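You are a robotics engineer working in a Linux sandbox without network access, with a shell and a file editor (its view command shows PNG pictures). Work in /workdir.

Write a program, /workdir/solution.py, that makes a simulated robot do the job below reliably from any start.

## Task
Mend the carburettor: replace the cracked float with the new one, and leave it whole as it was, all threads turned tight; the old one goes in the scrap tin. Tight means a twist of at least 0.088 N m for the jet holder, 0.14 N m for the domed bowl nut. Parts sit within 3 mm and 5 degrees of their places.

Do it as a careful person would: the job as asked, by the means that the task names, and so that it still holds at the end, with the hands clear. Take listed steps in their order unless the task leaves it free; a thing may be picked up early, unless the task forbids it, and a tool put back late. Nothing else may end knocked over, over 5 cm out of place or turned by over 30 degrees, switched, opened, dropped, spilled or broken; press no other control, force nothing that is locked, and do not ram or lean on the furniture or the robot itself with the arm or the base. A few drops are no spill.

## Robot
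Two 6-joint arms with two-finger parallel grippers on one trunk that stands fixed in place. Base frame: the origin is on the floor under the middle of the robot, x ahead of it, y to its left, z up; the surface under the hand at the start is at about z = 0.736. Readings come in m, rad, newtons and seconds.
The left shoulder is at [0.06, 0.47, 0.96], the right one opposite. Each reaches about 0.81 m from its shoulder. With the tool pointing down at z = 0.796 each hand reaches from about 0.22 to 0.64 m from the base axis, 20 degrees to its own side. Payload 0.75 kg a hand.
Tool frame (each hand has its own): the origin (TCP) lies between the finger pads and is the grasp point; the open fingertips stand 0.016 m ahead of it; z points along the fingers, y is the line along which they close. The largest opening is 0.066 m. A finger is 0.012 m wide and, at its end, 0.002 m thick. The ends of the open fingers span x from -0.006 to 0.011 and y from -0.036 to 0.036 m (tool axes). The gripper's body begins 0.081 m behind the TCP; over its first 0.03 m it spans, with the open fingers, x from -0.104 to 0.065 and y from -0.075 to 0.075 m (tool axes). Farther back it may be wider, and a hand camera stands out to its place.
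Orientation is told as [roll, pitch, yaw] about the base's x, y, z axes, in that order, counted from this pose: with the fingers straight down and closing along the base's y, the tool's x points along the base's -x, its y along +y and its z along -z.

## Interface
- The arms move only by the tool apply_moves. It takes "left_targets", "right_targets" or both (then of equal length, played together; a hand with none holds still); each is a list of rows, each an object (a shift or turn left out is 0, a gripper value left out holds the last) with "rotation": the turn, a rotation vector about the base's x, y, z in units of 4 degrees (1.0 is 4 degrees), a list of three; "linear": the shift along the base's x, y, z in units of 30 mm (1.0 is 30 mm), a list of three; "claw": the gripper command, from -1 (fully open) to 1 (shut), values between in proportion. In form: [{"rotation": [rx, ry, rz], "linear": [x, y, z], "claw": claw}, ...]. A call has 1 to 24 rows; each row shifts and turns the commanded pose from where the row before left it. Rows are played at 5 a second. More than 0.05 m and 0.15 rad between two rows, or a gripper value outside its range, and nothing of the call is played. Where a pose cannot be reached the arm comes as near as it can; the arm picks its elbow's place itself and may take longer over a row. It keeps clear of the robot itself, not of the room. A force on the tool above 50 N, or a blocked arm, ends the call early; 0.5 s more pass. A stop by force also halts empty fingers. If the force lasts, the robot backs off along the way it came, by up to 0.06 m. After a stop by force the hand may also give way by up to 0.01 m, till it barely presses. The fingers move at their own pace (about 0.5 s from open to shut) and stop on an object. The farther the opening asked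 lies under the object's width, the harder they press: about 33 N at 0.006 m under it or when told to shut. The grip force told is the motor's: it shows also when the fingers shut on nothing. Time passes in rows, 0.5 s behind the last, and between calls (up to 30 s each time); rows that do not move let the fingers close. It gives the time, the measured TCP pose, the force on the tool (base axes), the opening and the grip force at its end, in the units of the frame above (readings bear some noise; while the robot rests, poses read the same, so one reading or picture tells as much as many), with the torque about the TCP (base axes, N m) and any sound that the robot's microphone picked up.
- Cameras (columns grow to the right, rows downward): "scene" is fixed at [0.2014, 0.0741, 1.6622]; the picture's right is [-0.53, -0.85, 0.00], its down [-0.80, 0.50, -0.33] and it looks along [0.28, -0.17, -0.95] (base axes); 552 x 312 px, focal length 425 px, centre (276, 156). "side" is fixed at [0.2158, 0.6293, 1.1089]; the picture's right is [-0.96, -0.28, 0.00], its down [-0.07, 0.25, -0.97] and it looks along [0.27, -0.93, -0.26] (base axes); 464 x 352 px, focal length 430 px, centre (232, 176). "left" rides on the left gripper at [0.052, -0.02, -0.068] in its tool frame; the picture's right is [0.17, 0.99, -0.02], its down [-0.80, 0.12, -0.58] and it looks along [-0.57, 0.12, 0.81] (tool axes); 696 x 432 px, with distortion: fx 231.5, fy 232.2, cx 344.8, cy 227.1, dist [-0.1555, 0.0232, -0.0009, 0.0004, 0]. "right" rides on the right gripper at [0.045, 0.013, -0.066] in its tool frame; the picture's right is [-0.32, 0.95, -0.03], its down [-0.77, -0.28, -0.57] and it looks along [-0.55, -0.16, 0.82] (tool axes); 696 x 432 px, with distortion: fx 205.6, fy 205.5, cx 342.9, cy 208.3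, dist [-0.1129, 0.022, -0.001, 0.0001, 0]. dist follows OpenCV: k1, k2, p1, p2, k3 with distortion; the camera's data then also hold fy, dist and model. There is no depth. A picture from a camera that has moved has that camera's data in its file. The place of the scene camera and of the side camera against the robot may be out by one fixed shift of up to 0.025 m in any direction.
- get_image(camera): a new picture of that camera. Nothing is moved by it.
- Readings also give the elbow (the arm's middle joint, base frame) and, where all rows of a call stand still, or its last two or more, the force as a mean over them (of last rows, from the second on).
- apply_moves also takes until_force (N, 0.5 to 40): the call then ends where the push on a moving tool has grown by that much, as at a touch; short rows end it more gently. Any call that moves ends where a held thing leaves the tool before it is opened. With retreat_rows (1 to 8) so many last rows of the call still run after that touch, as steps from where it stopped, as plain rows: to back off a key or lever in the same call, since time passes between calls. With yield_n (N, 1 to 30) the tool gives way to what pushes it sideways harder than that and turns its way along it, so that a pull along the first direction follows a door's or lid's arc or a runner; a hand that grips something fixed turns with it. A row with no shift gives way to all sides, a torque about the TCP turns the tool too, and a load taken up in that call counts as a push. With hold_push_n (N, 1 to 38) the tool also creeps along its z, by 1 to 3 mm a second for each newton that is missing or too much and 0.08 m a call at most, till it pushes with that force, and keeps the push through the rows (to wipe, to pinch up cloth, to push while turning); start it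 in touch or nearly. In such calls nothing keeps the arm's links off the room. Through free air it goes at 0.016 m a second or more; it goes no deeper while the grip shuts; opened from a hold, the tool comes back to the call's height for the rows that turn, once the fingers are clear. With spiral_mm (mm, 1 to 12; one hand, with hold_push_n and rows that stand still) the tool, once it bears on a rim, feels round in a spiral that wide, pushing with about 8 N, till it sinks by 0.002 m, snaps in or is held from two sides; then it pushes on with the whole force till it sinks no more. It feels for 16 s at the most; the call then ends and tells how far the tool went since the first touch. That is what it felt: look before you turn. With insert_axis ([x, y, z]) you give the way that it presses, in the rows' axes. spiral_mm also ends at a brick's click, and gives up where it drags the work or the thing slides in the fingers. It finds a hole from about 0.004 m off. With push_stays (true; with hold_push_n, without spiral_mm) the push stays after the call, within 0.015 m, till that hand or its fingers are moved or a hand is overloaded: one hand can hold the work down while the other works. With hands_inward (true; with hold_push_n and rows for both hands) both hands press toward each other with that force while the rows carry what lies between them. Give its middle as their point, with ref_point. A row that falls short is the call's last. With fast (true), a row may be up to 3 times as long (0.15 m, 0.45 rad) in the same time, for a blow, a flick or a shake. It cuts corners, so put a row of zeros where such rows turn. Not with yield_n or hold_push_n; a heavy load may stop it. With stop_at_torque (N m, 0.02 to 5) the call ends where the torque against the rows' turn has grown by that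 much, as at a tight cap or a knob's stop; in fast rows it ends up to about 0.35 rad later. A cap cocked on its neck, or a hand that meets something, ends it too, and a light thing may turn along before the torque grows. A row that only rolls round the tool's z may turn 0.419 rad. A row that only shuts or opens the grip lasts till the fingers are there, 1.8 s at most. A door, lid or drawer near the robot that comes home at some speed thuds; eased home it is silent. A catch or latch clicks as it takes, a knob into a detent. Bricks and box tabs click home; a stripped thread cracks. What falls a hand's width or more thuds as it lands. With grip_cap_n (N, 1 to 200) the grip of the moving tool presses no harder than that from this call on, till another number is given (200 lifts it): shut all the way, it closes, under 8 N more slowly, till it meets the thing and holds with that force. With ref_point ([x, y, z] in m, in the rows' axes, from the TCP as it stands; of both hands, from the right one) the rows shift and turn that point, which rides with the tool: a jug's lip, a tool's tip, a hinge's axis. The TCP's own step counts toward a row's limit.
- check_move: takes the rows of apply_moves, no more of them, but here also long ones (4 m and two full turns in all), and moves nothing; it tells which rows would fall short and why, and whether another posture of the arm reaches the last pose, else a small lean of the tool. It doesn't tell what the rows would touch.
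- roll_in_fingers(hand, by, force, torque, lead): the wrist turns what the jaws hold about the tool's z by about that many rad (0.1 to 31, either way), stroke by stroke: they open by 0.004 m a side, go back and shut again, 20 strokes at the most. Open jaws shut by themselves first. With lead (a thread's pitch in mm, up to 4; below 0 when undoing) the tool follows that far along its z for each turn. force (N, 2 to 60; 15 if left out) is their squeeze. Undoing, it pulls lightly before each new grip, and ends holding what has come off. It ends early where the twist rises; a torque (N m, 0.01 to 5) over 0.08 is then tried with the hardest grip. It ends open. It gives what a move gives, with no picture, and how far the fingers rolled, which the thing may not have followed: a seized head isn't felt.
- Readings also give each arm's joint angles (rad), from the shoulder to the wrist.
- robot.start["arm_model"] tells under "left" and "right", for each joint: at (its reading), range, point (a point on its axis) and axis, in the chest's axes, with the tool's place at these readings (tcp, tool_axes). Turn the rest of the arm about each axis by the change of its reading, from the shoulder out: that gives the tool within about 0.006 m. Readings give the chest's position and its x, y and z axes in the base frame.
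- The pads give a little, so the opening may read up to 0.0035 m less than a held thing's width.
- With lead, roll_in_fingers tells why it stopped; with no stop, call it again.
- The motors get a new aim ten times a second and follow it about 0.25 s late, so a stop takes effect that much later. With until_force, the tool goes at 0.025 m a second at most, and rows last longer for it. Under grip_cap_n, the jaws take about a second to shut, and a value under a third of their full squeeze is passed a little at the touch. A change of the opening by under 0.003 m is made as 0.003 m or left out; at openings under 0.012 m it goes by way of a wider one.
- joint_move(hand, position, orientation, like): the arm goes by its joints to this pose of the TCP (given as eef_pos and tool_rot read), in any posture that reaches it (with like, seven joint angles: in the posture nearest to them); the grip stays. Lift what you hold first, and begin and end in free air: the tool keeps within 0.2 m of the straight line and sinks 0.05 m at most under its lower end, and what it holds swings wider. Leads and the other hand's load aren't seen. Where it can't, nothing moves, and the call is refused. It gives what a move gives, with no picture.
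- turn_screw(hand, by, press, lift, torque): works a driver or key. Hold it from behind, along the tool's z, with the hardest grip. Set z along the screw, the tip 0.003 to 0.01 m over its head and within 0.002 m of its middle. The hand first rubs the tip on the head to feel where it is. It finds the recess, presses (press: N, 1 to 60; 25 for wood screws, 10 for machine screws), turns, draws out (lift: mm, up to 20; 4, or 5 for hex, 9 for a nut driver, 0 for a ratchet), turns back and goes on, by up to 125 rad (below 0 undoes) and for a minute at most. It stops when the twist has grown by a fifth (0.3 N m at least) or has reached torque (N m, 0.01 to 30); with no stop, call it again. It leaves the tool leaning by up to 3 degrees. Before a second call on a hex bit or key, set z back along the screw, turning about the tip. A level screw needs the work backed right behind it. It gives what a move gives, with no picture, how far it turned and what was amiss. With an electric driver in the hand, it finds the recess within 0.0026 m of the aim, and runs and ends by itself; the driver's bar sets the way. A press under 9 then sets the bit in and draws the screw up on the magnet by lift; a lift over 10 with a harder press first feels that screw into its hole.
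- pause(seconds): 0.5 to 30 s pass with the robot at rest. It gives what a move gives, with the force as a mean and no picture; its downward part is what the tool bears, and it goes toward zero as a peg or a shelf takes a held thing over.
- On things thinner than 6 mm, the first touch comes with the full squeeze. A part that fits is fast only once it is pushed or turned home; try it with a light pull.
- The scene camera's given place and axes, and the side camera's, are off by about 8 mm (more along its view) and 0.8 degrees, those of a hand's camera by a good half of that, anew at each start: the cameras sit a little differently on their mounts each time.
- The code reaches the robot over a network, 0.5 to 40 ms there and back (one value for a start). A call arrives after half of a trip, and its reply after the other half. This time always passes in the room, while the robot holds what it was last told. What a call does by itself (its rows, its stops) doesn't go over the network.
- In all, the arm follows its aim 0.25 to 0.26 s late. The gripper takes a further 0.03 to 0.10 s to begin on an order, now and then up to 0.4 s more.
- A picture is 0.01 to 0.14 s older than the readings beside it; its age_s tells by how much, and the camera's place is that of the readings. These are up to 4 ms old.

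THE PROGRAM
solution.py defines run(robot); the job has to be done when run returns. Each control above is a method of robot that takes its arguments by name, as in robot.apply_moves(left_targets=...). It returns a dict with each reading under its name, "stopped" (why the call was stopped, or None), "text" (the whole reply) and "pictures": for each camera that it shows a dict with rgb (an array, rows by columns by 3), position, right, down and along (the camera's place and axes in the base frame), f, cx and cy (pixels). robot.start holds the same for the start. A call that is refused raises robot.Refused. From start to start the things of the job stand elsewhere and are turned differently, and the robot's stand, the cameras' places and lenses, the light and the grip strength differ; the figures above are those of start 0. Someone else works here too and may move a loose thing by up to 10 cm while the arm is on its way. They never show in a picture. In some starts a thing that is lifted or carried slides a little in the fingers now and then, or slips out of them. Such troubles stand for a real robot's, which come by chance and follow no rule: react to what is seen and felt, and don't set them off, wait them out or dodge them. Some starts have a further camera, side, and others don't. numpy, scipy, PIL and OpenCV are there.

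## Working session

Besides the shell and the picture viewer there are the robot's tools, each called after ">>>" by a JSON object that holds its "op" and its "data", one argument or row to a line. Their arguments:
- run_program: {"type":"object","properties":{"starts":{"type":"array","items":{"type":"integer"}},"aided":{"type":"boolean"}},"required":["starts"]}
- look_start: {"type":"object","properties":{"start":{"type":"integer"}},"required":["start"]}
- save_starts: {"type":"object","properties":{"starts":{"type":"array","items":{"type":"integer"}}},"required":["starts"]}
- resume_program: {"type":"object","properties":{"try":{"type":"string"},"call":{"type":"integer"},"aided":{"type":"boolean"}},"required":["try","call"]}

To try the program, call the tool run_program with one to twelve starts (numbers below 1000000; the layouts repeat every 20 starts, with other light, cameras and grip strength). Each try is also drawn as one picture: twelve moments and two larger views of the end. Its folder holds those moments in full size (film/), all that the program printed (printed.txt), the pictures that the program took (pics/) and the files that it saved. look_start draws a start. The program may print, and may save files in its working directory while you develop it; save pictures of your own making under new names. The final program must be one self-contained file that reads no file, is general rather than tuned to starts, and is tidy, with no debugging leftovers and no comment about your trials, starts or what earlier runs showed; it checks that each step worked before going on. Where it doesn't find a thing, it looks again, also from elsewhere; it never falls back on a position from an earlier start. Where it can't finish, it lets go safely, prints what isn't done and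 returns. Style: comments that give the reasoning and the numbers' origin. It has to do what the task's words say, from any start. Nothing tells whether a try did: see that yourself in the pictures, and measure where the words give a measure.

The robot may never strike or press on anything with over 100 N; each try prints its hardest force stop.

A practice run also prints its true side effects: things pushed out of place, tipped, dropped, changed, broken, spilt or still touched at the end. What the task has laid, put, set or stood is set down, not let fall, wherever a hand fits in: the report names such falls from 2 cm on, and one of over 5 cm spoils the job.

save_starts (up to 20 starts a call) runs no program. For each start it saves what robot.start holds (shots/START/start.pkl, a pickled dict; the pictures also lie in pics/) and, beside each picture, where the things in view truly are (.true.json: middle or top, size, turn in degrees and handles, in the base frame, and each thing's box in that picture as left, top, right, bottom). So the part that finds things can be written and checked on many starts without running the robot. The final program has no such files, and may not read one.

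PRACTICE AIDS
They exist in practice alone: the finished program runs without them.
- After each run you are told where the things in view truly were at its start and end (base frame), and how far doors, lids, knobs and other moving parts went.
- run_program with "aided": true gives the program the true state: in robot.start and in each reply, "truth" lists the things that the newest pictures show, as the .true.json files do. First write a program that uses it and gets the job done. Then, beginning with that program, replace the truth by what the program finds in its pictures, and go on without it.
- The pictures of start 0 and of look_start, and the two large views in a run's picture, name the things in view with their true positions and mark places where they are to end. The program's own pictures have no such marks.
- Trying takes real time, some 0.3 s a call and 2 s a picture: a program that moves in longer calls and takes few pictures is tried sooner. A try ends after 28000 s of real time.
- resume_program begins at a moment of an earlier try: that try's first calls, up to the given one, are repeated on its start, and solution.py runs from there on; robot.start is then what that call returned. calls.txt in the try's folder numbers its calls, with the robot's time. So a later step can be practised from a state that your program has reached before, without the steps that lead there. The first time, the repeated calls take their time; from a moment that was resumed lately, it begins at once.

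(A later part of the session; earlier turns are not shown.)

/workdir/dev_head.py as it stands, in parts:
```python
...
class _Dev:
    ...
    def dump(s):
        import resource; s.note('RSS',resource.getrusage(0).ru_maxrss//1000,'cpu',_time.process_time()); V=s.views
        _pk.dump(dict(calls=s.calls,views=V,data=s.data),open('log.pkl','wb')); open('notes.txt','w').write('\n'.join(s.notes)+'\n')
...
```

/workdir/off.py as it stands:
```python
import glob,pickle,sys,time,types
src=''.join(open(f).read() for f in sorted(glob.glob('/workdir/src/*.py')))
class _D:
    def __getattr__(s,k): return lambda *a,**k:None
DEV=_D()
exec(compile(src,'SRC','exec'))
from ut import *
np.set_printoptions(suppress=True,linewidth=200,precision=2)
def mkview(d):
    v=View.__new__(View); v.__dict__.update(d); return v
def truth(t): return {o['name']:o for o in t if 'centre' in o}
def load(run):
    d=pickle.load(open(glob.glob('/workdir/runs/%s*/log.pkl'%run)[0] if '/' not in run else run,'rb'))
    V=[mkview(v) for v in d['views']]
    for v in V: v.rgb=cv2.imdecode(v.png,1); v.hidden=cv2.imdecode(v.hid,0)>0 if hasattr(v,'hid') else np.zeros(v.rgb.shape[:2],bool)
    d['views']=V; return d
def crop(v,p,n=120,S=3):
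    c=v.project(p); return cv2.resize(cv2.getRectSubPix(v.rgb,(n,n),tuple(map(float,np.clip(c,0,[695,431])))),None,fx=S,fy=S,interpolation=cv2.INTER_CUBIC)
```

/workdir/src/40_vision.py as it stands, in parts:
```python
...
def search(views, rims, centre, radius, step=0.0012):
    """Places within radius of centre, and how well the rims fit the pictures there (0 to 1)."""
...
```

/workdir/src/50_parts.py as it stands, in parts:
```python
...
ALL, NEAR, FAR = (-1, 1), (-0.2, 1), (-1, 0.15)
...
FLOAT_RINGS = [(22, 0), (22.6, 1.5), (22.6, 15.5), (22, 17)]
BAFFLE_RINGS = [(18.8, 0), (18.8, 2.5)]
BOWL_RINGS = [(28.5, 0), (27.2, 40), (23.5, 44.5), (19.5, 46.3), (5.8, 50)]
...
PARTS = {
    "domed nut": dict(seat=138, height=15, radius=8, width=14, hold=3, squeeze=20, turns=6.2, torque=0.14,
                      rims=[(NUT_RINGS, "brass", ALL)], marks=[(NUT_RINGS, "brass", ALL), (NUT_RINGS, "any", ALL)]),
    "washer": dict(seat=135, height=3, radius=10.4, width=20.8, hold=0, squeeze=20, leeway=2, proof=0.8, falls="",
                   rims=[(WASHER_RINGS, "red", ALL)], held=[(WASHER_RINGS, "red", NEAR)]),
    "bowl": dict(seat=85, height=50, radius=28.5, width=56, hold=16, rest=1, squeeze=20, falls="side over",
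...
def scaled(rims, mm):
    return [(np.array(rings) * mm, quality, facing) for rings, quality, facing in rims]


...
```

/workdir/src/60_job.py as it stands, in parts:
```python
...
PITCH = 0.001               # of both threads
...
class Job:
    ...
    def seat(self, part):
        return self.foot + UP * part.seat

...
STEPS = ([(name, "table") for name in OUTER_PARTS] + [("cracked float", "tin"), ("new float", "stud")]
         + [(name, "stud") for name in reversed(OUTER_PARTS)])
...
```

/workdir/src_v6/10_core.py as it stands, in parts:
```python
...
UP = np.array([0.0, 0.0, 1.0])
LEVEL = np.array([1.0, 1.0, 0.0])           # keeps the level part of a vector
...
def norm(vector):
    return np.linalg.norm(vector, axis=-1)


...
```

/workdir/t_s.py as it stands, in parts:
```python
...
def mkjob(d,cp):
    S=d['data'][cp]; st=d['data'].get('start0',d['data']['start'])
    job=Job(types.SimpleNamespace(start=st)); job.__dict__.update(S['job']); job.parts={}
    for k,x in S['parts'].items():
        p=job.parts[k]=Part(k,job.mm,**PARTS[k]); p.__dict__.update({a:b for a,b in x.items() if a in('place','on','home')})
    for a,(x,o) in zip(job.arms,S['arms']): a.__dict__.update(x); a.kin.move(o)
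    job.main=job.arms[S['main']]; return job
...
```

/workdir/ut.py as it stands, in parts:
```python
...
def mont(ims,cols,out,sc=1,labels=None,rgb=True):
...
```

```bash
cd /workdir && awk '$1>=3155' runs/033_start305/notes.txt | cut -c1-170 | head -50; grep -A8 "== set bowl" runs/033_start305/notes.txt | cut -c1-150;  echo; awk '$1>=1727 && $1<2300' runs/033_start317/notes.txt | cut -c1-150 | head -70
```

```text
3155 inspect 0 0.9702 [0.2 0.2 0. ]
3155 body [ 0.15 -0.02 -0.9 ] 0.9508
3155 CP 9
3155 body [ 0.   -0.01 -0.92] 0.951
3155 route right 0 0
3155 == pick bowl
3161 seen [-0.06  0.05 -0.  ] 0.902 0.7666
3164 seen [0.8  0.01 0.  ] 0.9544
3229 touched [1.4 -0.1 -0.7] w65.5 F-0 
3245 seen [-0.08 -0.02 -0.  ] 0.9482
3251 pre-grip [0.1 -0.2 0.5] w65.5 F-1 
3252 gripped [2.1 -0.2 16.0] w53.8 F1 
3253      T ttor body [318, -87, 809] y-92 t0 loat bowl [416, -461, 762] y-145 t0
3259 == put bowl
3260 STOP stopped in row 9 (right hand): the held thing left the tool; the commanded pose is now the measured one
3261 MISHAP the bowl slipped out of the fingers [ 419.53 -460.73  924.67]
3262      T ttor body [318, -87, 809] y-92 t0 loat bowl [321, -650, 766] y-149 t90
3263 released [0.0 0.0 0.0] w65.9 F-0 
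3278 seen [   1.8     3.   -165.73] 0.05956 -0.03507
3278 seen [  16.28   94.95 -165.73] 0.462 0.4124
3278 fallen 0.406 [ 0.42 -0.34  0.74] [1. 0. 0.] upright 0.318 else 0.3636
3284 seen [  10.2    10.2  -165.73] 0.04752 -0.05708
3284 seen [  34.56   94.59 -165.73] 0.5467 0.4407
3284 fallen 0.428 [ 0.61 -0.34  0.74] [-0. -1.  0.] upright 0.3331 else 0.3844
3290 seen [  11.4    -0.6  -165.73] 0.07023 -0.02725
3290 seen [ -38.84  106.84 -157.97] 0.4605 0.4858
3290 fallen 0.4885 [ 0.38 -0.35  0.75] [-1.  0.  0.] upright 0.3612 else 0.3989
3296 seen [  -9.      7.8  -165.73] 0.05553 -0.04262
3296 seen [   6.62  110.8  -165.73] 0.3677 0.335
3296 fallen 0.3356 [ 0.43 -0.26  0.74] [0. 1. 0.] upright 0.3147 else 0.3147
3302 seen [  -9.      5.4  -165.73] 0.05862 -0.04007
3302 seen [ -62.87   67.89 -165.73] 0.3589 0.3473
3302 fallen 0.2675 [ 0.35 -0.41  0.74] [1. 0. 0.] upright 0.2391 else 0.2649
3308 seen [  -7.8     6.6  -165.73] 0.06226 -0.03554
3308 seen [-123.07 -164.71 -165.73] 0.3633 0.2747
3308 fallen 0.3056 [ 0.23 -0.65  0.74] [-1.  0.  0.] upright 0.185 else 0.2802
3314 seen [  12.6    -6.6  -165.73] 0.05839 -0.04101
3314 seen [  90.6  -216.86 -165.73] 0.1585 0.1018
3314 fallen 0.234 [ 0.54 -0.66  0.74] [1. 0. 0.] upright 0.1936 else 0.2278
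3314 Traceback (most recent call last):
  File "solution.py", line 1800, in run
    job.move(*to_do[0])
    ~~~~~~~~^^^^^^^^^^^
  File "solution.py", line 1773, in move
    self.track_down(arm, part, lean, upset)
    ~~~~~~~~~~~~~~~^^^^^^^^^^^^^^^^^^^^^^^^
  File "solution.py", line 1304, in track_down
    raise Trouble("the %s cannot be found" % part.name)
<run_path>.Trouble: the bowl cannot be found
3317 END 3
 607 == set bowl
 613      T ttor body [318, -78, 809] y-92 t0 loat bowl [415, -459, 785] y-146 t1
 633 down [2.1 -0.4 -0.1] w53.8 F5 
 635 released [-0.4 0.0 -0.0] w65.9 F-2 
 650      T ttor body [318, -78, 809] y-92 t0 loat bowl [416, -461, 762] y-146 t0
 653 seen [-1.83  0.85  0.16] 0.9069 0.7651
 653 CP 3
 666 body [ 0.37  0.11 -0.88] 0.9031
 666 route right 0 0

1727 DROP put jet holder [  1.64  -0.23 153.41]
1730 MISHAP the jet holder slipped out of the fingers [307.98 144.97 904.88]
1731      T ttor body [312, 141, 817] y-70 t0 et holder [312, 141, 866] y-55 t0
1732 released [0.4 -0.1 0.0] w29.9 F2 
1752 inspect 0 0.9051 [0.2 0.2 0. ]
1752 body [0.39 0.08 0.41] 0.9255
1752 body [0.   0.01 0.23] 0.9187
1752 route left 0 0
1752 == take jet holder
1795 flats [17.7 16.3 16.3] 5.51e-16
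1801 nut at [ 0.15  0.14 -0.82] 0.8516
1804 regrip [0.9 -0.7 -0.5] w14.8 F0 
1806 STOP stopped in row 10 (left hand): the held thing left the tool; the commanded pose is now the measured one
1807 MISHAP the left arm was stopped on its way [313.69 149.7  866.41]
1808      T ttor body [309, 139, 817] y-64 t0
1809 released [0.2 0.1 0.1] w29.9 F0 
1834 inspect 0 0.8708 [-3.4 -2.2  0. ]
1834 body [-3.34 -1.97  0.57] 0.9133
1834 body [ 0.01 -0.01  0.32] 0.9342
1834 route left 0 0
1834 == take jet holder
1876 flats [17.7 16.7 16. ] 0.07034
1882 nut at [ 0.07  0.34 -1.02] 0.8715
1885 regrip [-0.5 -0.1 0.2] w15.0 F0 
1888 STOP stopped in row 13 (left hand): the held thing left the tool; the commanded pose is now the measured one
1889 MISHAP the left arm was stopped on its way [307.76 150.35 866.58]
1890      T ttor body [305, 137, 817] y-56 t0
1891 released [1.1 -0.7 0.2] w29.9 F1 
1917 inspect 0 0.8726 [-3.4 -2.2  0. ]
1917 body [-3.4  -1.97  1.05] 0.9259
1917 body [-0.01  0.    0.8 ] 0.9537
1917 route left 0 0
1917 == take jet holder
1958 flats [17.3 15.5 17.5] -0.1897
1964 nut at [-0.06 -0.13 -1.11] 0.6388
1971 regrip [-0.4 0.2 -0.2] w14.8 F0 
1975 STOP stopped in row 5 (left hand): the held thing left the tool; the commanded pose is now the measured one
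1976 MISHAP the left arm was stopped on its way [291.58 137.87 866.72]
1977      T ttor body [309, 135, 817] y-36 t0
1978 released [0.9 -0.2 -0.0] w29.9 F-0 
2002 inspect 0 0.9371 [ 3.8 -2.2  0. ]
2002 body [ 3.93 -1.77  0.25] 0.9377
2002 body [-0.02  0.02  0.82] 0.9544
2002 route left 0 0
2002 == take jet holder
2043 flats [16.3 16.3 17.7] -0.3491
2049 nut at [ 0.04 -0.   -0.92] 0.7363
2052 regrip [-0.8 0.4 -0.7] w14.8 F0 
2055 undone 0.8241 [0.1 1.2 6.4] w14.8 F7 
2062 nut at [-0.09  0.6  -0.96] 0.6041
2065 regrip [-0.1 -0.2 -0.5] w15.1 F-0 
2068 undone 1.659 [0.3 0.2 6.8] w15.1 F-0 
2074 nut at [-0.14  0.32 -0.86] 0.6558
2077 regrip [0.0 -0.1 -0.2] w15.1 F0 
2080 undone 2.491 [-0.0 0.0 7.1] w15.1 F0 
2086 nut at [-0.09 -0.34 -0.99] 0.6677
2089 regrip [1.0 -0.1 -0.4] w15.1 F-1 
2092 undone 3.325 [0.5 -0.7 7.2] w15.1 F0 
2098 nut at [-0.02  0.07 -1.03] 0.7053
2108 regrip [-0.1 -0.4 0.9] w15.0 F0 
2111 undone 4.159 [0.5 -0.2 8.1] w15.0 F3 
2118 nut at [ 0.12 -0.14 -0.79] 0.6794
2126 regrip [0.2 0.1 -0.4] w15.1 F2 
2129 undone 4.99 [0.2 0.5 7.0] w15.1 F1 
2131      T ttor body [309, 136, 817] y-36 t0 et holder [310, 135, 866] y21 t0
2147 drawn True [0.2 0.0 -0.4] w15.1 F-3 
2148      T ttor body [309, 136, 817] y-36 t0 et holder [310, 135, 899] y21 t0
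2148 == set jet holder
2155      T ttor body [309, 136, 817] y-36 t0 et holder [456, 337, 776] y-110 t1
2174 down [1.3 -0.8 0.5] w15.1 F8 
```

View /workdir/runs/033_start305/film.png

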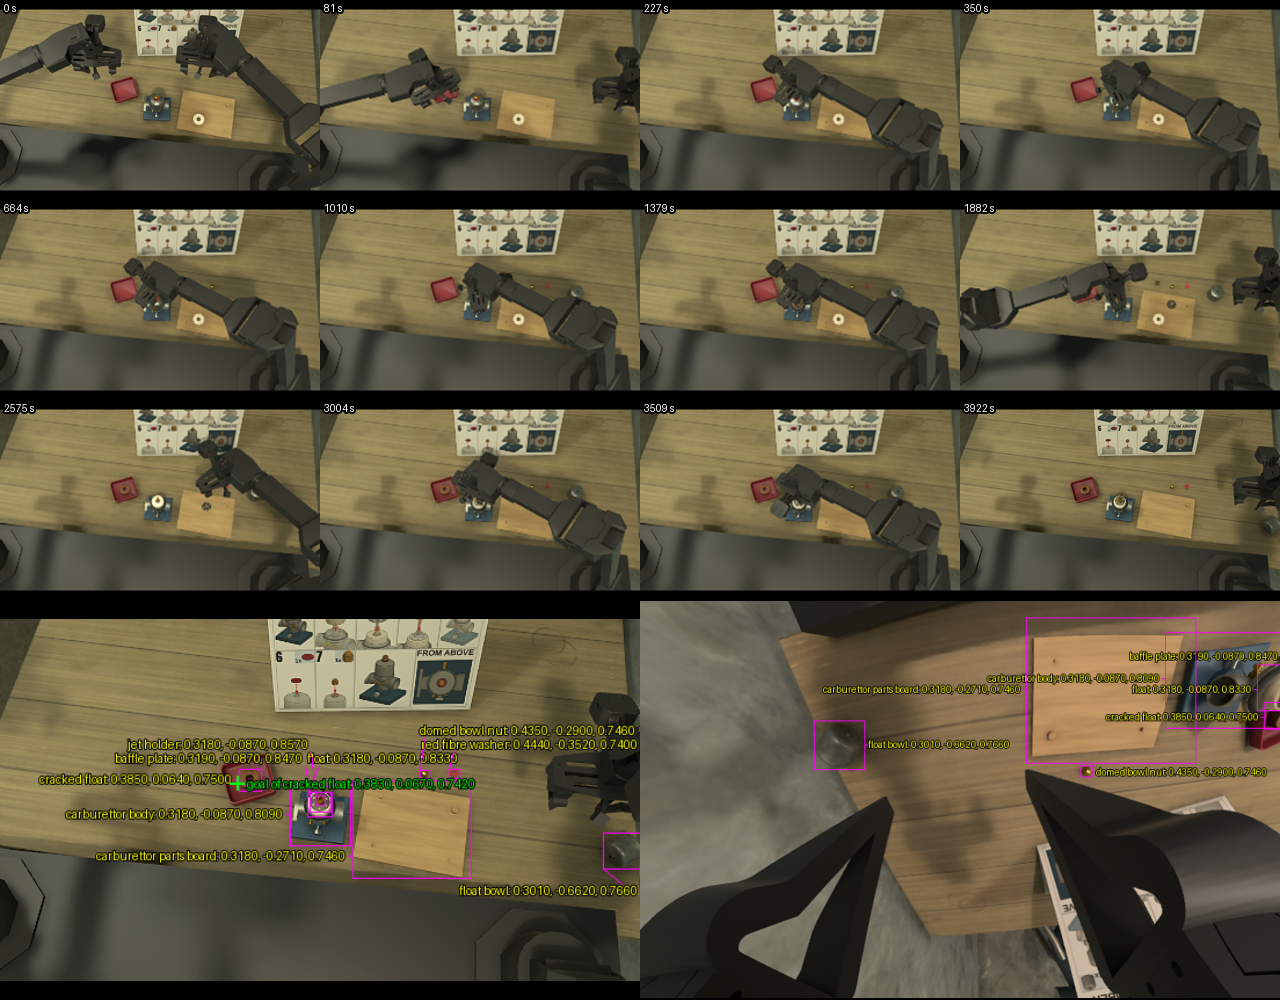

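```bash
cd /workdir && cat > t_abs.py <<'E'
from t_s import *
import os
res={}
for run in [os.path.basename(r) for r in sorted(glob.glob('runs/03[23]_*')+glob.glob('runs/029_*'))]:
    try: d=load(run)
    except Exception: continue
    L=open('runs/%s/notes.txt'%run).read().splitlines(); cp={int(l.split()[2]):int(l.split()[0]) for l in L if ' CP ' in l}
    for n,c in cp.items():
        if n==0: continue
        job=mkjob(d,'cp%d'%n)
        c=next(int(l.split()[0]) for l in L if ' route ' in l and int(l.split()[0])>=c); V=[v for v in d['views'] if v.call<=c][-3:]
        on=[k for k,p in job.parts.items() if p.on=='stud']; top=max(on,key=lambda k:job.parts[k].seat) if on else None
        absent=STEPS[n-1][0] if n<6 else STEPS[n][0]
        for name,kind in ((top,'present'),(absent,'absent'))+((('cracked float','absent'),) if n==6 else ()):
            if not name: continue
            p=job.parts[name]; low=job.seat(p)+UP*p.turns*PITCH*(kind=='absent')
            pl,sc=search(V,p.rims[:1],low,.025); near=norm((pl-low)*LEVEL)<.003
            res.setdefault((name,kind),[]).append((sc[near].max(),sc.max()))
for k,v in sorted(res.items()):
    v=np.array(v); s=np.sort(v[:,0]); print(k,len(v),'centred',s[:3],s[-3:],'any',np.sort(v[:,1])[-3:])
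E
python3 t_abs.py; awk '$1>=1893' runs/033_start303/notes.txt | cut -c1-150 | head -16;  awk '$1>=2238' runs/033_start311/notes.txt | cut -c1-150 | head -12; awk '$1>=2664' runs/033_start313/notes.txt | cut -c1-150 | head -12
```

```text
('baffle', 'absent') 56 centred [0.35 0.36 0.38] [0.66 0.7  0.76] any [0.73 0.74 0.76]
('baffle', 'present') 54 centred [0.66 0.7  0.72] [0.99 0.99 0.99] any [0.99 0.99 0.99]
('bowl', 'absent') 53 centred [0.38 0.4  0.42] [0.59 0.59 0.61] any [0.6  0.61 0.65]
('cracked float', 'absent') 28 centred [0.56 0.56 0.57] [0.68 0.68 0.71] any [0.68 0.69 0.71]
('cracked float', 'present') 28 centred [0.92 0.95 0.96] [1. 1. 1.] any [1. 1. 1.]
('domed nut', 'absent') 50 centred [0.16 0.16 0.17] [0.38 0.42 0.43] any [0.43 0.44 0.5 ]
('jet holder', 'absent') 54 centred [0.19 0.21 0.23] [0.34 0.35 0.37] any [0.37 0.37 0.37]
('jet holder', 'present') 103 centred [0.16 0.16 0.16] [0.95 0.96 0.97] any [0.95 0.96 0.97]
('new float', 'absent') 28 centred [0.17 0.19 0.21] [0.39 0.39 0.45] any [0.39 0.39 0.45]
('new float', 'present') 28 centred [0.75 0.79 0.81] [0.97 0.97 0.98] any [0.97 0.97 0.98]
('washer', 'absent') 50 centred [0.01 0.02 0.02] [0.06 0.07 0.1 ] any [0.14 0.15 0.15]
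('washer', 'present') 50 centred [0.98 0.99 0.99] [1. 1. 1.] any [1. 1. 1.]
1893 DROP put baffle [  0.25   0.92 163.28]
1896 MISHAP the baffle slipped out of the fingers [326.55  31.36 904.9 ]
1897      T ttor body [327, 29, 806] y-110 t0 fle plate [327, 29, 846] y-124 t0
1898 released [0.0 0.0 0.0] w29.0 F1 
1922 inspect 0 0.6154 [-1.   0.2  0. ]
1925 seen [ -13.8    -5.4  -162.88] 0 -0.1
1925 seen [  43.94  119.44 -162.88] 0.4036 0.3134
1925 fallen 0.5245 [0.35 0.16 0.74] [0. 0. 1.] upright 0.5245 else 0.4797
1933 seen [ -13.8    -5.4  -162.88] 0 -0.1
1933 seen [  72.74  123.73 -162.88] 0.4101 0.344
1933 fallen 0.7436 [ 0.57 -0.1   0.74] [0. 0. 1.] upright 0.7436 else 0.7102
1965 fallen 0.4556 [ 0.56 -0.1   0.74] [0. 0. 1.] upright 0.4556 else 0.3945
1981 body [-0.09 -0.06 -0.24] 0.9509
1981 route left 0 inf
1981 Traceback (most recent call last):
  File "solution.py", line 1800, in run
2238 DROP put baffle [ -1.24   1.89 179.94]
2241 MISHAP the baffle slipped out of the fingers [388.14 -17.04 918.96]
2242      T ttor body [383, -23, 802] y-81 t0 fle plate [383, -23, 840] y-82 t0
2243 released [-0.0 -0.0 -0.0] w29.0 F-0 
2263 inspect 0 0.7192 [-1. -1.  0.]
2266 seen [ -13.8    -5.4  -180.53] 0 -0.1
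2266 seen [  24.4   108.3  -180.53] 0.5608 0.4699
2266 fallen 0.7069 [0.5  0.1  0.73] [0. 0. 1.] upright 0.7069 else 0.6203
2281 fallen 0.6153 [0.5  0.1  0.73] [0. 0. 1.] upright 0.6153 else 0.524
2302 body [-0.05 -0.04 -0.01] 0.9639
2302 route right 0 inf
2302 Traceback (most recent call last):
2664 DROP put bowl [  0.62   0.01 152.22]
2667 MISHAP the bowl slipped out of the fingers [488.02 -78.54 903.51]
2668      T ttor body [473, -77, 806] y-80 t0 loat bowl [485, -70, 854] y-73 t28
2669 released [-1.0 -0.4 0.2] w66.1 F-1 
2699 inspect 0 0.4583 [5.  3.8 0. ]
2705 seen [ -13.8    -5.4  -150.44] 0 -0.1
2705 seen [  -5.72  105.88 -150.44] 0.5452 0.5094
2705 fallen 0.8736 [0.46 0.05 0.74] [-0. -1.  0.] upright 0.8032 else 0.8699
2730 fallen 0.654 [0.46 0.04 0.74] [-0. -1.  0.] upright 0.6352 else 0.6352
2747 body [ 0.63 -0.04 -1.01] 0.4965
2747 body [ 0.62 -0.04 -0.95] 0.4961
2763 body [ 0.34  0.09 -1.36] 0.5323
```

```bash
cd /workdir && cat > mk_abs.py <<'E'
from t_s import *
import os
S=[]
for run in [os.path.basename(r) for r in sorted(glob.glob('runs/03[23]_*')+glob.glob('runs/029_*'))]:
    try: d=pickle.load(open('runs/%s/log.pkl'%run,'rb'))
    except Exception: continue
    L=open('runs/%s/notes.txt'%run).read().splitlines(); cp={int(l.split()[2]):int(l.split()[0]) for l in L if ' CP ' in l}
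    for n,c in cp.items():
        J=d['data']['cp%d'%n]['job']
        c=next(int(l.split()[0]) for l in L if ' route ' in l and int(l.split()[0])>=c); V=[v for v in d['views'] if v['call']<=c][-3:]
        S.append((run,n,J['foot'],J['mm'],V))
pickle.dump(S,open('abs.pkl','wb')); print(len(S))
E
python3 mk_abs.py; cat > t_abs.py <<'E'
from off import *
S=pickle.load(open('abs.pkl','rb'))
def views(V):
    V=[mkview(v) for v in V]
    for v in V: v.rgb=cv2.imdecode(v.png,1); v.hidden=cv2.imdecode(v.hid,0)>0
    return V
C={'baffle':((4,8),(5,7),{'any':[(BAFFLE_RINGS,'any',ALL)],'grey':[(BAFFLE_RINGS,'grey',ALL)],'greyN':[(BAFFLE_RINGS,'grey',NEAR)],'darkN':[(BAFFLE_RINGS,'dark',NEAR)],'anyN':[(BAFFLE_RINGS,'any',(.3,1))],'rims':PARTS['baffle']['rims'],'marks':PARTS['baffle']['marks']}),
'bowl':((2,10),(3,9),{'any':[(BOWL_RINGS,'any',ALL)],'rims':PARTS['bowl']['rims'],'marks':PARTS['bowl']['marks'],'far':[(BOWL_RINGS,'any',(-1,0))]}),
'cracked float':((5,),(6,),{'any':[(FLOAT_RINGS,'any',ALL)],'rims':PARTS['cracked float']['rims']}),
'new float':((7,),(6,),{'first':PARTS['new float']['rims'][:1],'rims':PARTS['new float']['rims']})}
if __name__=='__main__':
    res={};ims=[];lab=[]
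    for run,n,foot,mm,V in S:
        V=views(V)
        if run in('033_start303','033_start311','032_start307') and n in (4,5,7,8,9,10): ims+=[crop(V[2],foot+UP*.115*mm,190,1.5)]; lab.append(n)
        for name,(yes,no,opts) in C.items():
            if n not in yes+no: continue
            for k,r in opts.items():
                res.setdefault((name,k,n,n in yes),[]).append(search(V,scaled(r,mm),foot+UP*PARTS[name]['seat']*mm,.004)[1].max())
    for k,v in sorted(res.items()): print(k,len(v),np.sort(v)[:4] if k[3] else np.sort(v)[::-1][:4])
    mont(ims,6,'pics/a.png',labels=lab)
E
python3 t_abs.py
```

```text
320
('baffle', 'any', 4, True) 28 [0.92 0.95 0.95 0.95]
('baffle', 'any', 5, False) 28 [0.76 0.71 0.67 0.65]
('baffle', 'any', 7, False) 28 [0.48 0.48 0.48 0.45]
('baffle', 'any', 8, True) 26 [0.71 0.73 0.73 0.74]
('baffle', 'anyN', 4, True) 28 [1. 1. 1. 1.]
('baffle', 'anyN', 5, False) 28 [0.68 0.65 0.6  0.58]
('baffle', 'anyN', 7, False) 28 [0.46 0.38 0.38 0.38]
('baffle', 'anyN', 8, True) 26 [0.65 0.72 0.73 0.74]
('baffle', 'darkN', 4, True) 28 [-0.24 -0.19 -0.18 -0.18]
('baffle', 'darkN', 5, False) 28 [0.08 0.07 0.03 0.02]
('baffle', 'darkN', 7, False) 28 [-0.   -0.01 -0.01 -0.01]
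('baffle', 'darkN', 8, True) 26 [0.28 0.35 0.36 0.38]
('baffle', 'grey', 4, True) 28 [0.67 0.68 0.68 0.69]
('baffle', 'grey', 5, False) 28 [-0.18 -0.21 -0.23 -0.23]
('baffle', 'grey', 7, False) 28 [0.3  0.26 0.24 0.24]
('baffle', 'grey', 8, True) 26 [0.15 0.23 0.23 0.23]
('baffle', 'greyN', 4, True) 28 [0.97 0.98 0.98 0.98]
('baffle', 'greyN', 5, False) 28 [-0.04 -0.08 -0.08 -0.1 ]
('baffle', 'greyN', 7, False) 28 [0.3  0.3  0.28 0.28]
('baffle', 'greyN', 8, True) 26 [0.2  0.21 0.25 0.25]
('baffle', 'marks', 4, True) 28 [0.81 0.82 0.82 0.83]
('baffle', 'marks', 5, False) 28 [0.35 0.34 0.33 0.33]
('baffle', 'marks', 7, False) 28 [0.59 0.59 0.57 0.57]
('baffle', 'marks', 8, True) 26 [0.56 0.56 0.58 0.59]
('baffle', 'rims', 4, True) 28 [0.79 0.81 0.81 0.82]
('baffle', 'rims', 5, False) 28 [0.17 0.16 0.14 0.14]
('baffle', 'rims', 7, False) 28 [0.35 0.34 0.33 0.33]
('baffle', 'rims', 8, True) 26 [0.42 0.44 0.44 0.44]
('bowl', 'any', 2, True) 28 [0.61 0.65 0.67 0.67]
('bowl', 'any', 3, False) 28 [0.6  0.58 0.57 0.56]
('bowl', 'any', 9, False) 25 [0.61 0.6  0.6  0.57]
('bowl', 'any', 10, True) 22 [0.69 0.69 0.7  0.73]
('bowl', 'far', 2, True) 28 [0.68 0.7  0.73 0.74]
('bowl', 'far', 3, False) 28 [0.4  0.39 0.38 0.36]
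('bowl', 'far', 9, False) 25 [0.49 0.49 0.4  0.39]
('bowl', 'far', 10, True) 22 [0.71 0.73 0.75 0.76]
('bowl', 'marks', 2, True) 28 [0.23 0.29 0.32 0.33]
('bowl', 'marks', 3, False) 28 [0.27 0.26 0.24 0.23]
('bowl', 'marks', 9, False) 25 [0.35 0.31 0.31 0.27]
('bowl', 'marks', 10, True) 22 [0.29 0.31 0.32 0.32]
('bowl', 'rims', 2, True) 28 [0.34 0.38 0.46 0.46]
('bowl', 'rims', 3, False) 28 [0.5  0.49 0.48 0.48]
('bowl', 'rims', 9, False) 25 [0.58 0.53 0.52 0.51]
('bowl', 'rims', 10, True) 22 [0.4  0.4  0.43 0.47]
('cracked float', 'any', 5, True) 28 [0.91 0.95 0.95 0.96]
('cracked float', 'any', 6, False) 28 [0.69 0.68 0.67 0.67]
('cracked float', 'rims', 5, True) 28 [0.42 0.45 0.47 0.48]
('cracked float', 'rims', 6, False) 28 [0.54 0.54 0.5  0.5 ]
('new float', 'first', 6, False) 28 [0.41 0.39 0.38 0.38]
('new float', 'first', 7, True) 28 [0.81 0.81 0.82 0.82]
('new float', 'rims', 6, False) 28 [0.34 0.34 0.33 0.33]
('new float', 'rims', 7, True) 28 [0.72 0.72 0.72 0.72]
```

View /workdir/pics/a.png

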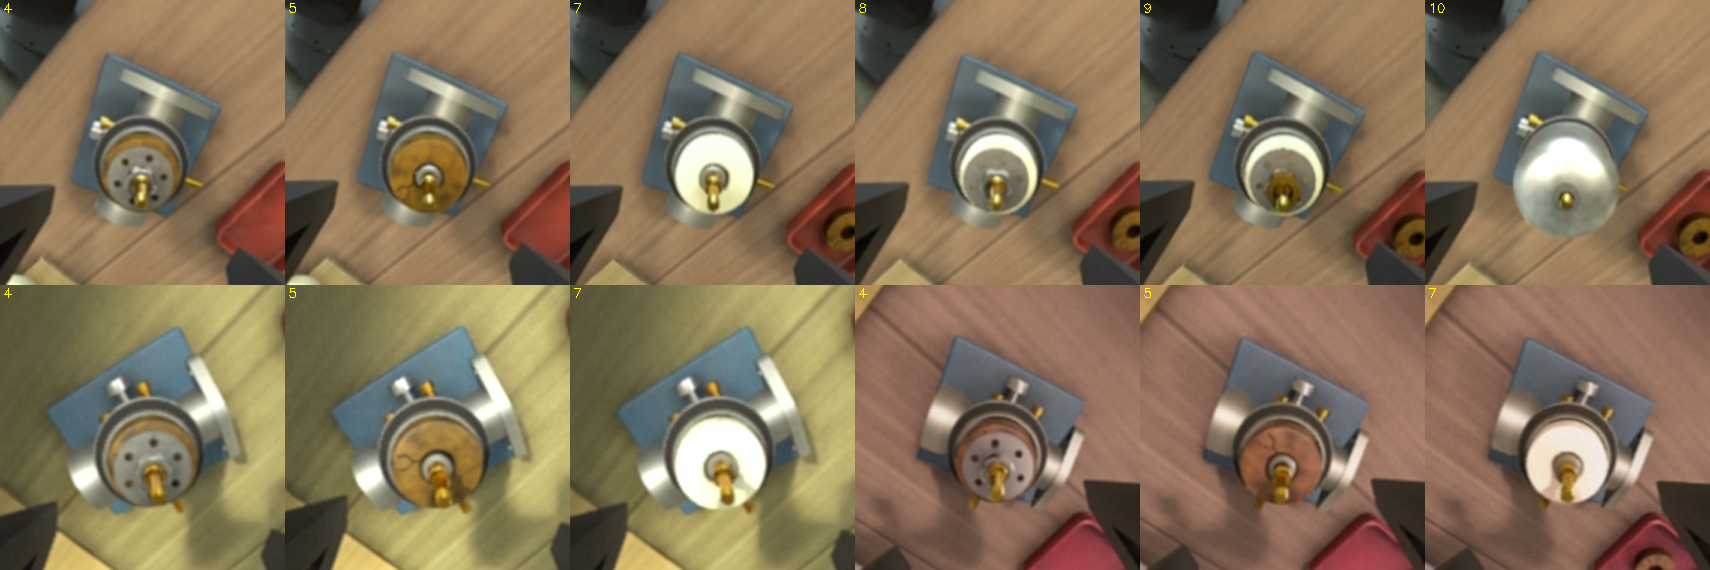

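```bash
cd /workdir && cat > t_abs2.py <<'E'
from t_abs import *
B=BAFFLE_RINGS; N=(.7,1)
C={'baffle':((4,8),(5,7),{'any7':[(B,'any',N)],'any7+grey':[(B,'any',N),(B,'grey',N)],'a+g+d':[(B,'any',N),(B,'grey',N),(B,'dark',N)],'g+d':[(B,'grey',N),(B,'dark',N)]}),
'bowl':((2,10),(3,9),{'FAR':[(BOWL_RINGS,'any',FAR)],'far':[(BOWL_RINGS,'any',(-1,-.3))]}),
'cracked float':((5,),(6,),{'brassN':[(FLOAT_RINGS,'brass',NEAR)],'redN':[(FLOAT_RINGS,'red',NEAR)]})}
res={}
for run,n,foot,mm,V in S:
    V=views(V)
    for name,(yes,no,opts) in C.items():
        if n not in yes+no: continue
        for k,r in opts.items():
            c=foot+UP*PARTS[name]['seat']*mm; pl,sc=search(V,scaled(r,mm),c,.025)
            res.setdefault((name,k,n,n in yes),[]).append((sc.max(),norm(pl[sc.argmax()]-c)*1e3,max(search(V,scaled(r,mm),c+UP*z,.012)[1].max() for z in(.006,.012,.024))))
for k,v in sorted(res.items()):
    v=np.array(v); print(k,len(v),np.sort(v[:,0])[:4] if k[3] else np.sort(v[:,0])[::-1][:4],'off',v[:,1].max().round(1),'higher',v[:,2].max().round(2))
E
python3 t_abs2.py
```

```text
('baffle', 'a+g+d', 4, True) 28 [0.45 0.46 0.46 0.46] off 2.8 higher 0.54
('baffle', 'a+g+d', 5, False) 28 [0.37 0.35 0.35 0.34] off 24.0 higher 0.46
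('baffle', 'a+g+d', 7, False) 28 [0.33 0.32 0.29 0.29] off 24.6 higher 0.37
('baffle', 'a+g+d', 8, True) 26 [0.48 0.49 0.49 0.5 ] off 2.6 higher 0.77
('baffle', 'any7', 4, True) 28 [1. 1. 1. 1.] off 2.2 higher 1.0
('baffle', 'any7', 5, False) 28 [0.9  0.88 0.88 0.87] off 18.7 higher 0.92
('baffle', 'any7', 7, False) 28 [0.76 0.76 0.76 0.76] off 19.8 higher 0.81
('baffle', 'any7', 8, True) 26 [0.73 0.75 0.78 0.81] off 18.8 higher 0.99
('baffle', 'any7+grey', 4, True) 28 [0.99 1.   1.   1.  ] off 2.2 higher 1.0
('baffle', 'any7+grey', 5, False) 28 [0.52 0.51 0.47 0.46] off 24.6 higher 0.6
('baffle', 'any7+grey', 7, False) 28 [0.47 0.47 0.47 0.46] off 24.6 higher 0.5
('baffle', 'any7+grey', 8, True) 26 [0.42 0.45 0.47 0.49] off 5.1 higher 0.76
('baffle', 'g+d', 4, True) 28 [0.19 0.23 0.24 0.24] off 24.4 higher 0.39
('baffle', 'g+d', 5, False) 28 [0.21 0.2  0.2  0.2 ] off 24.9 higher 0.42
('baffle', 'g+d', 7, False) 28 [0.25 0.22 0.21 0.2 ] off 24.9 higher 0.24
('baffle', 'g+d', 8, True) 26 [0.31 0.33 0.37 0.39] off 2.6 higher 0.67
('bowl', 'FAR', 2, True) 28 [0.65 0.7  0.7  0.71] off 3.4 higher 0.68
('bowl', 'FAR', 3, False) 28 [0.51 0.5  0.49 0.48] off 24.3 higher 0.43
('bowl', 'FAR', 9, False) 25 [0.55 0.52 0.51 0.5 ] off 23.8 higher 0.43
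('bowl', 'FAR', 10, True) 22 [0.73 0.75 0.76 0.79] off 4.6 higher 0.66
('bowl', 'far', 2, True) 28 [0.67 0.71 0.72 0.73] off 4.6 higher 0.61
('bowl', 'far', 3, False) 28 [0.5  0.49 0.48 0.48] off 24.5 higher 0.38
('bowl', 'far', 9, False) 25 [0.55 0.51 0.47 0.47] off 24.6 higher 0.45
('bowl', 'far', 10, True) 22 [0.74 0.74 0.74 0.81] off 4.6 higher 0.64
('cracked float', 'brassN', 5, True) 28 [0.45 0.56 0.57 0.62] off 1.0 higher 0.96
('cracked float', 'brassN', 6, False) 28 [0.25 0.25 0.25 0.25] off 23.7 higher 0.14
('cracked float', 'redN', 5, True) 28 [0.45 0.48 0.52 0.53] off 1.7 higher 0.78
('cracked float', 'redN', 6, False) 28 [0.18 0.18 0.17 0.17] off 23.1 higher 0.16
```

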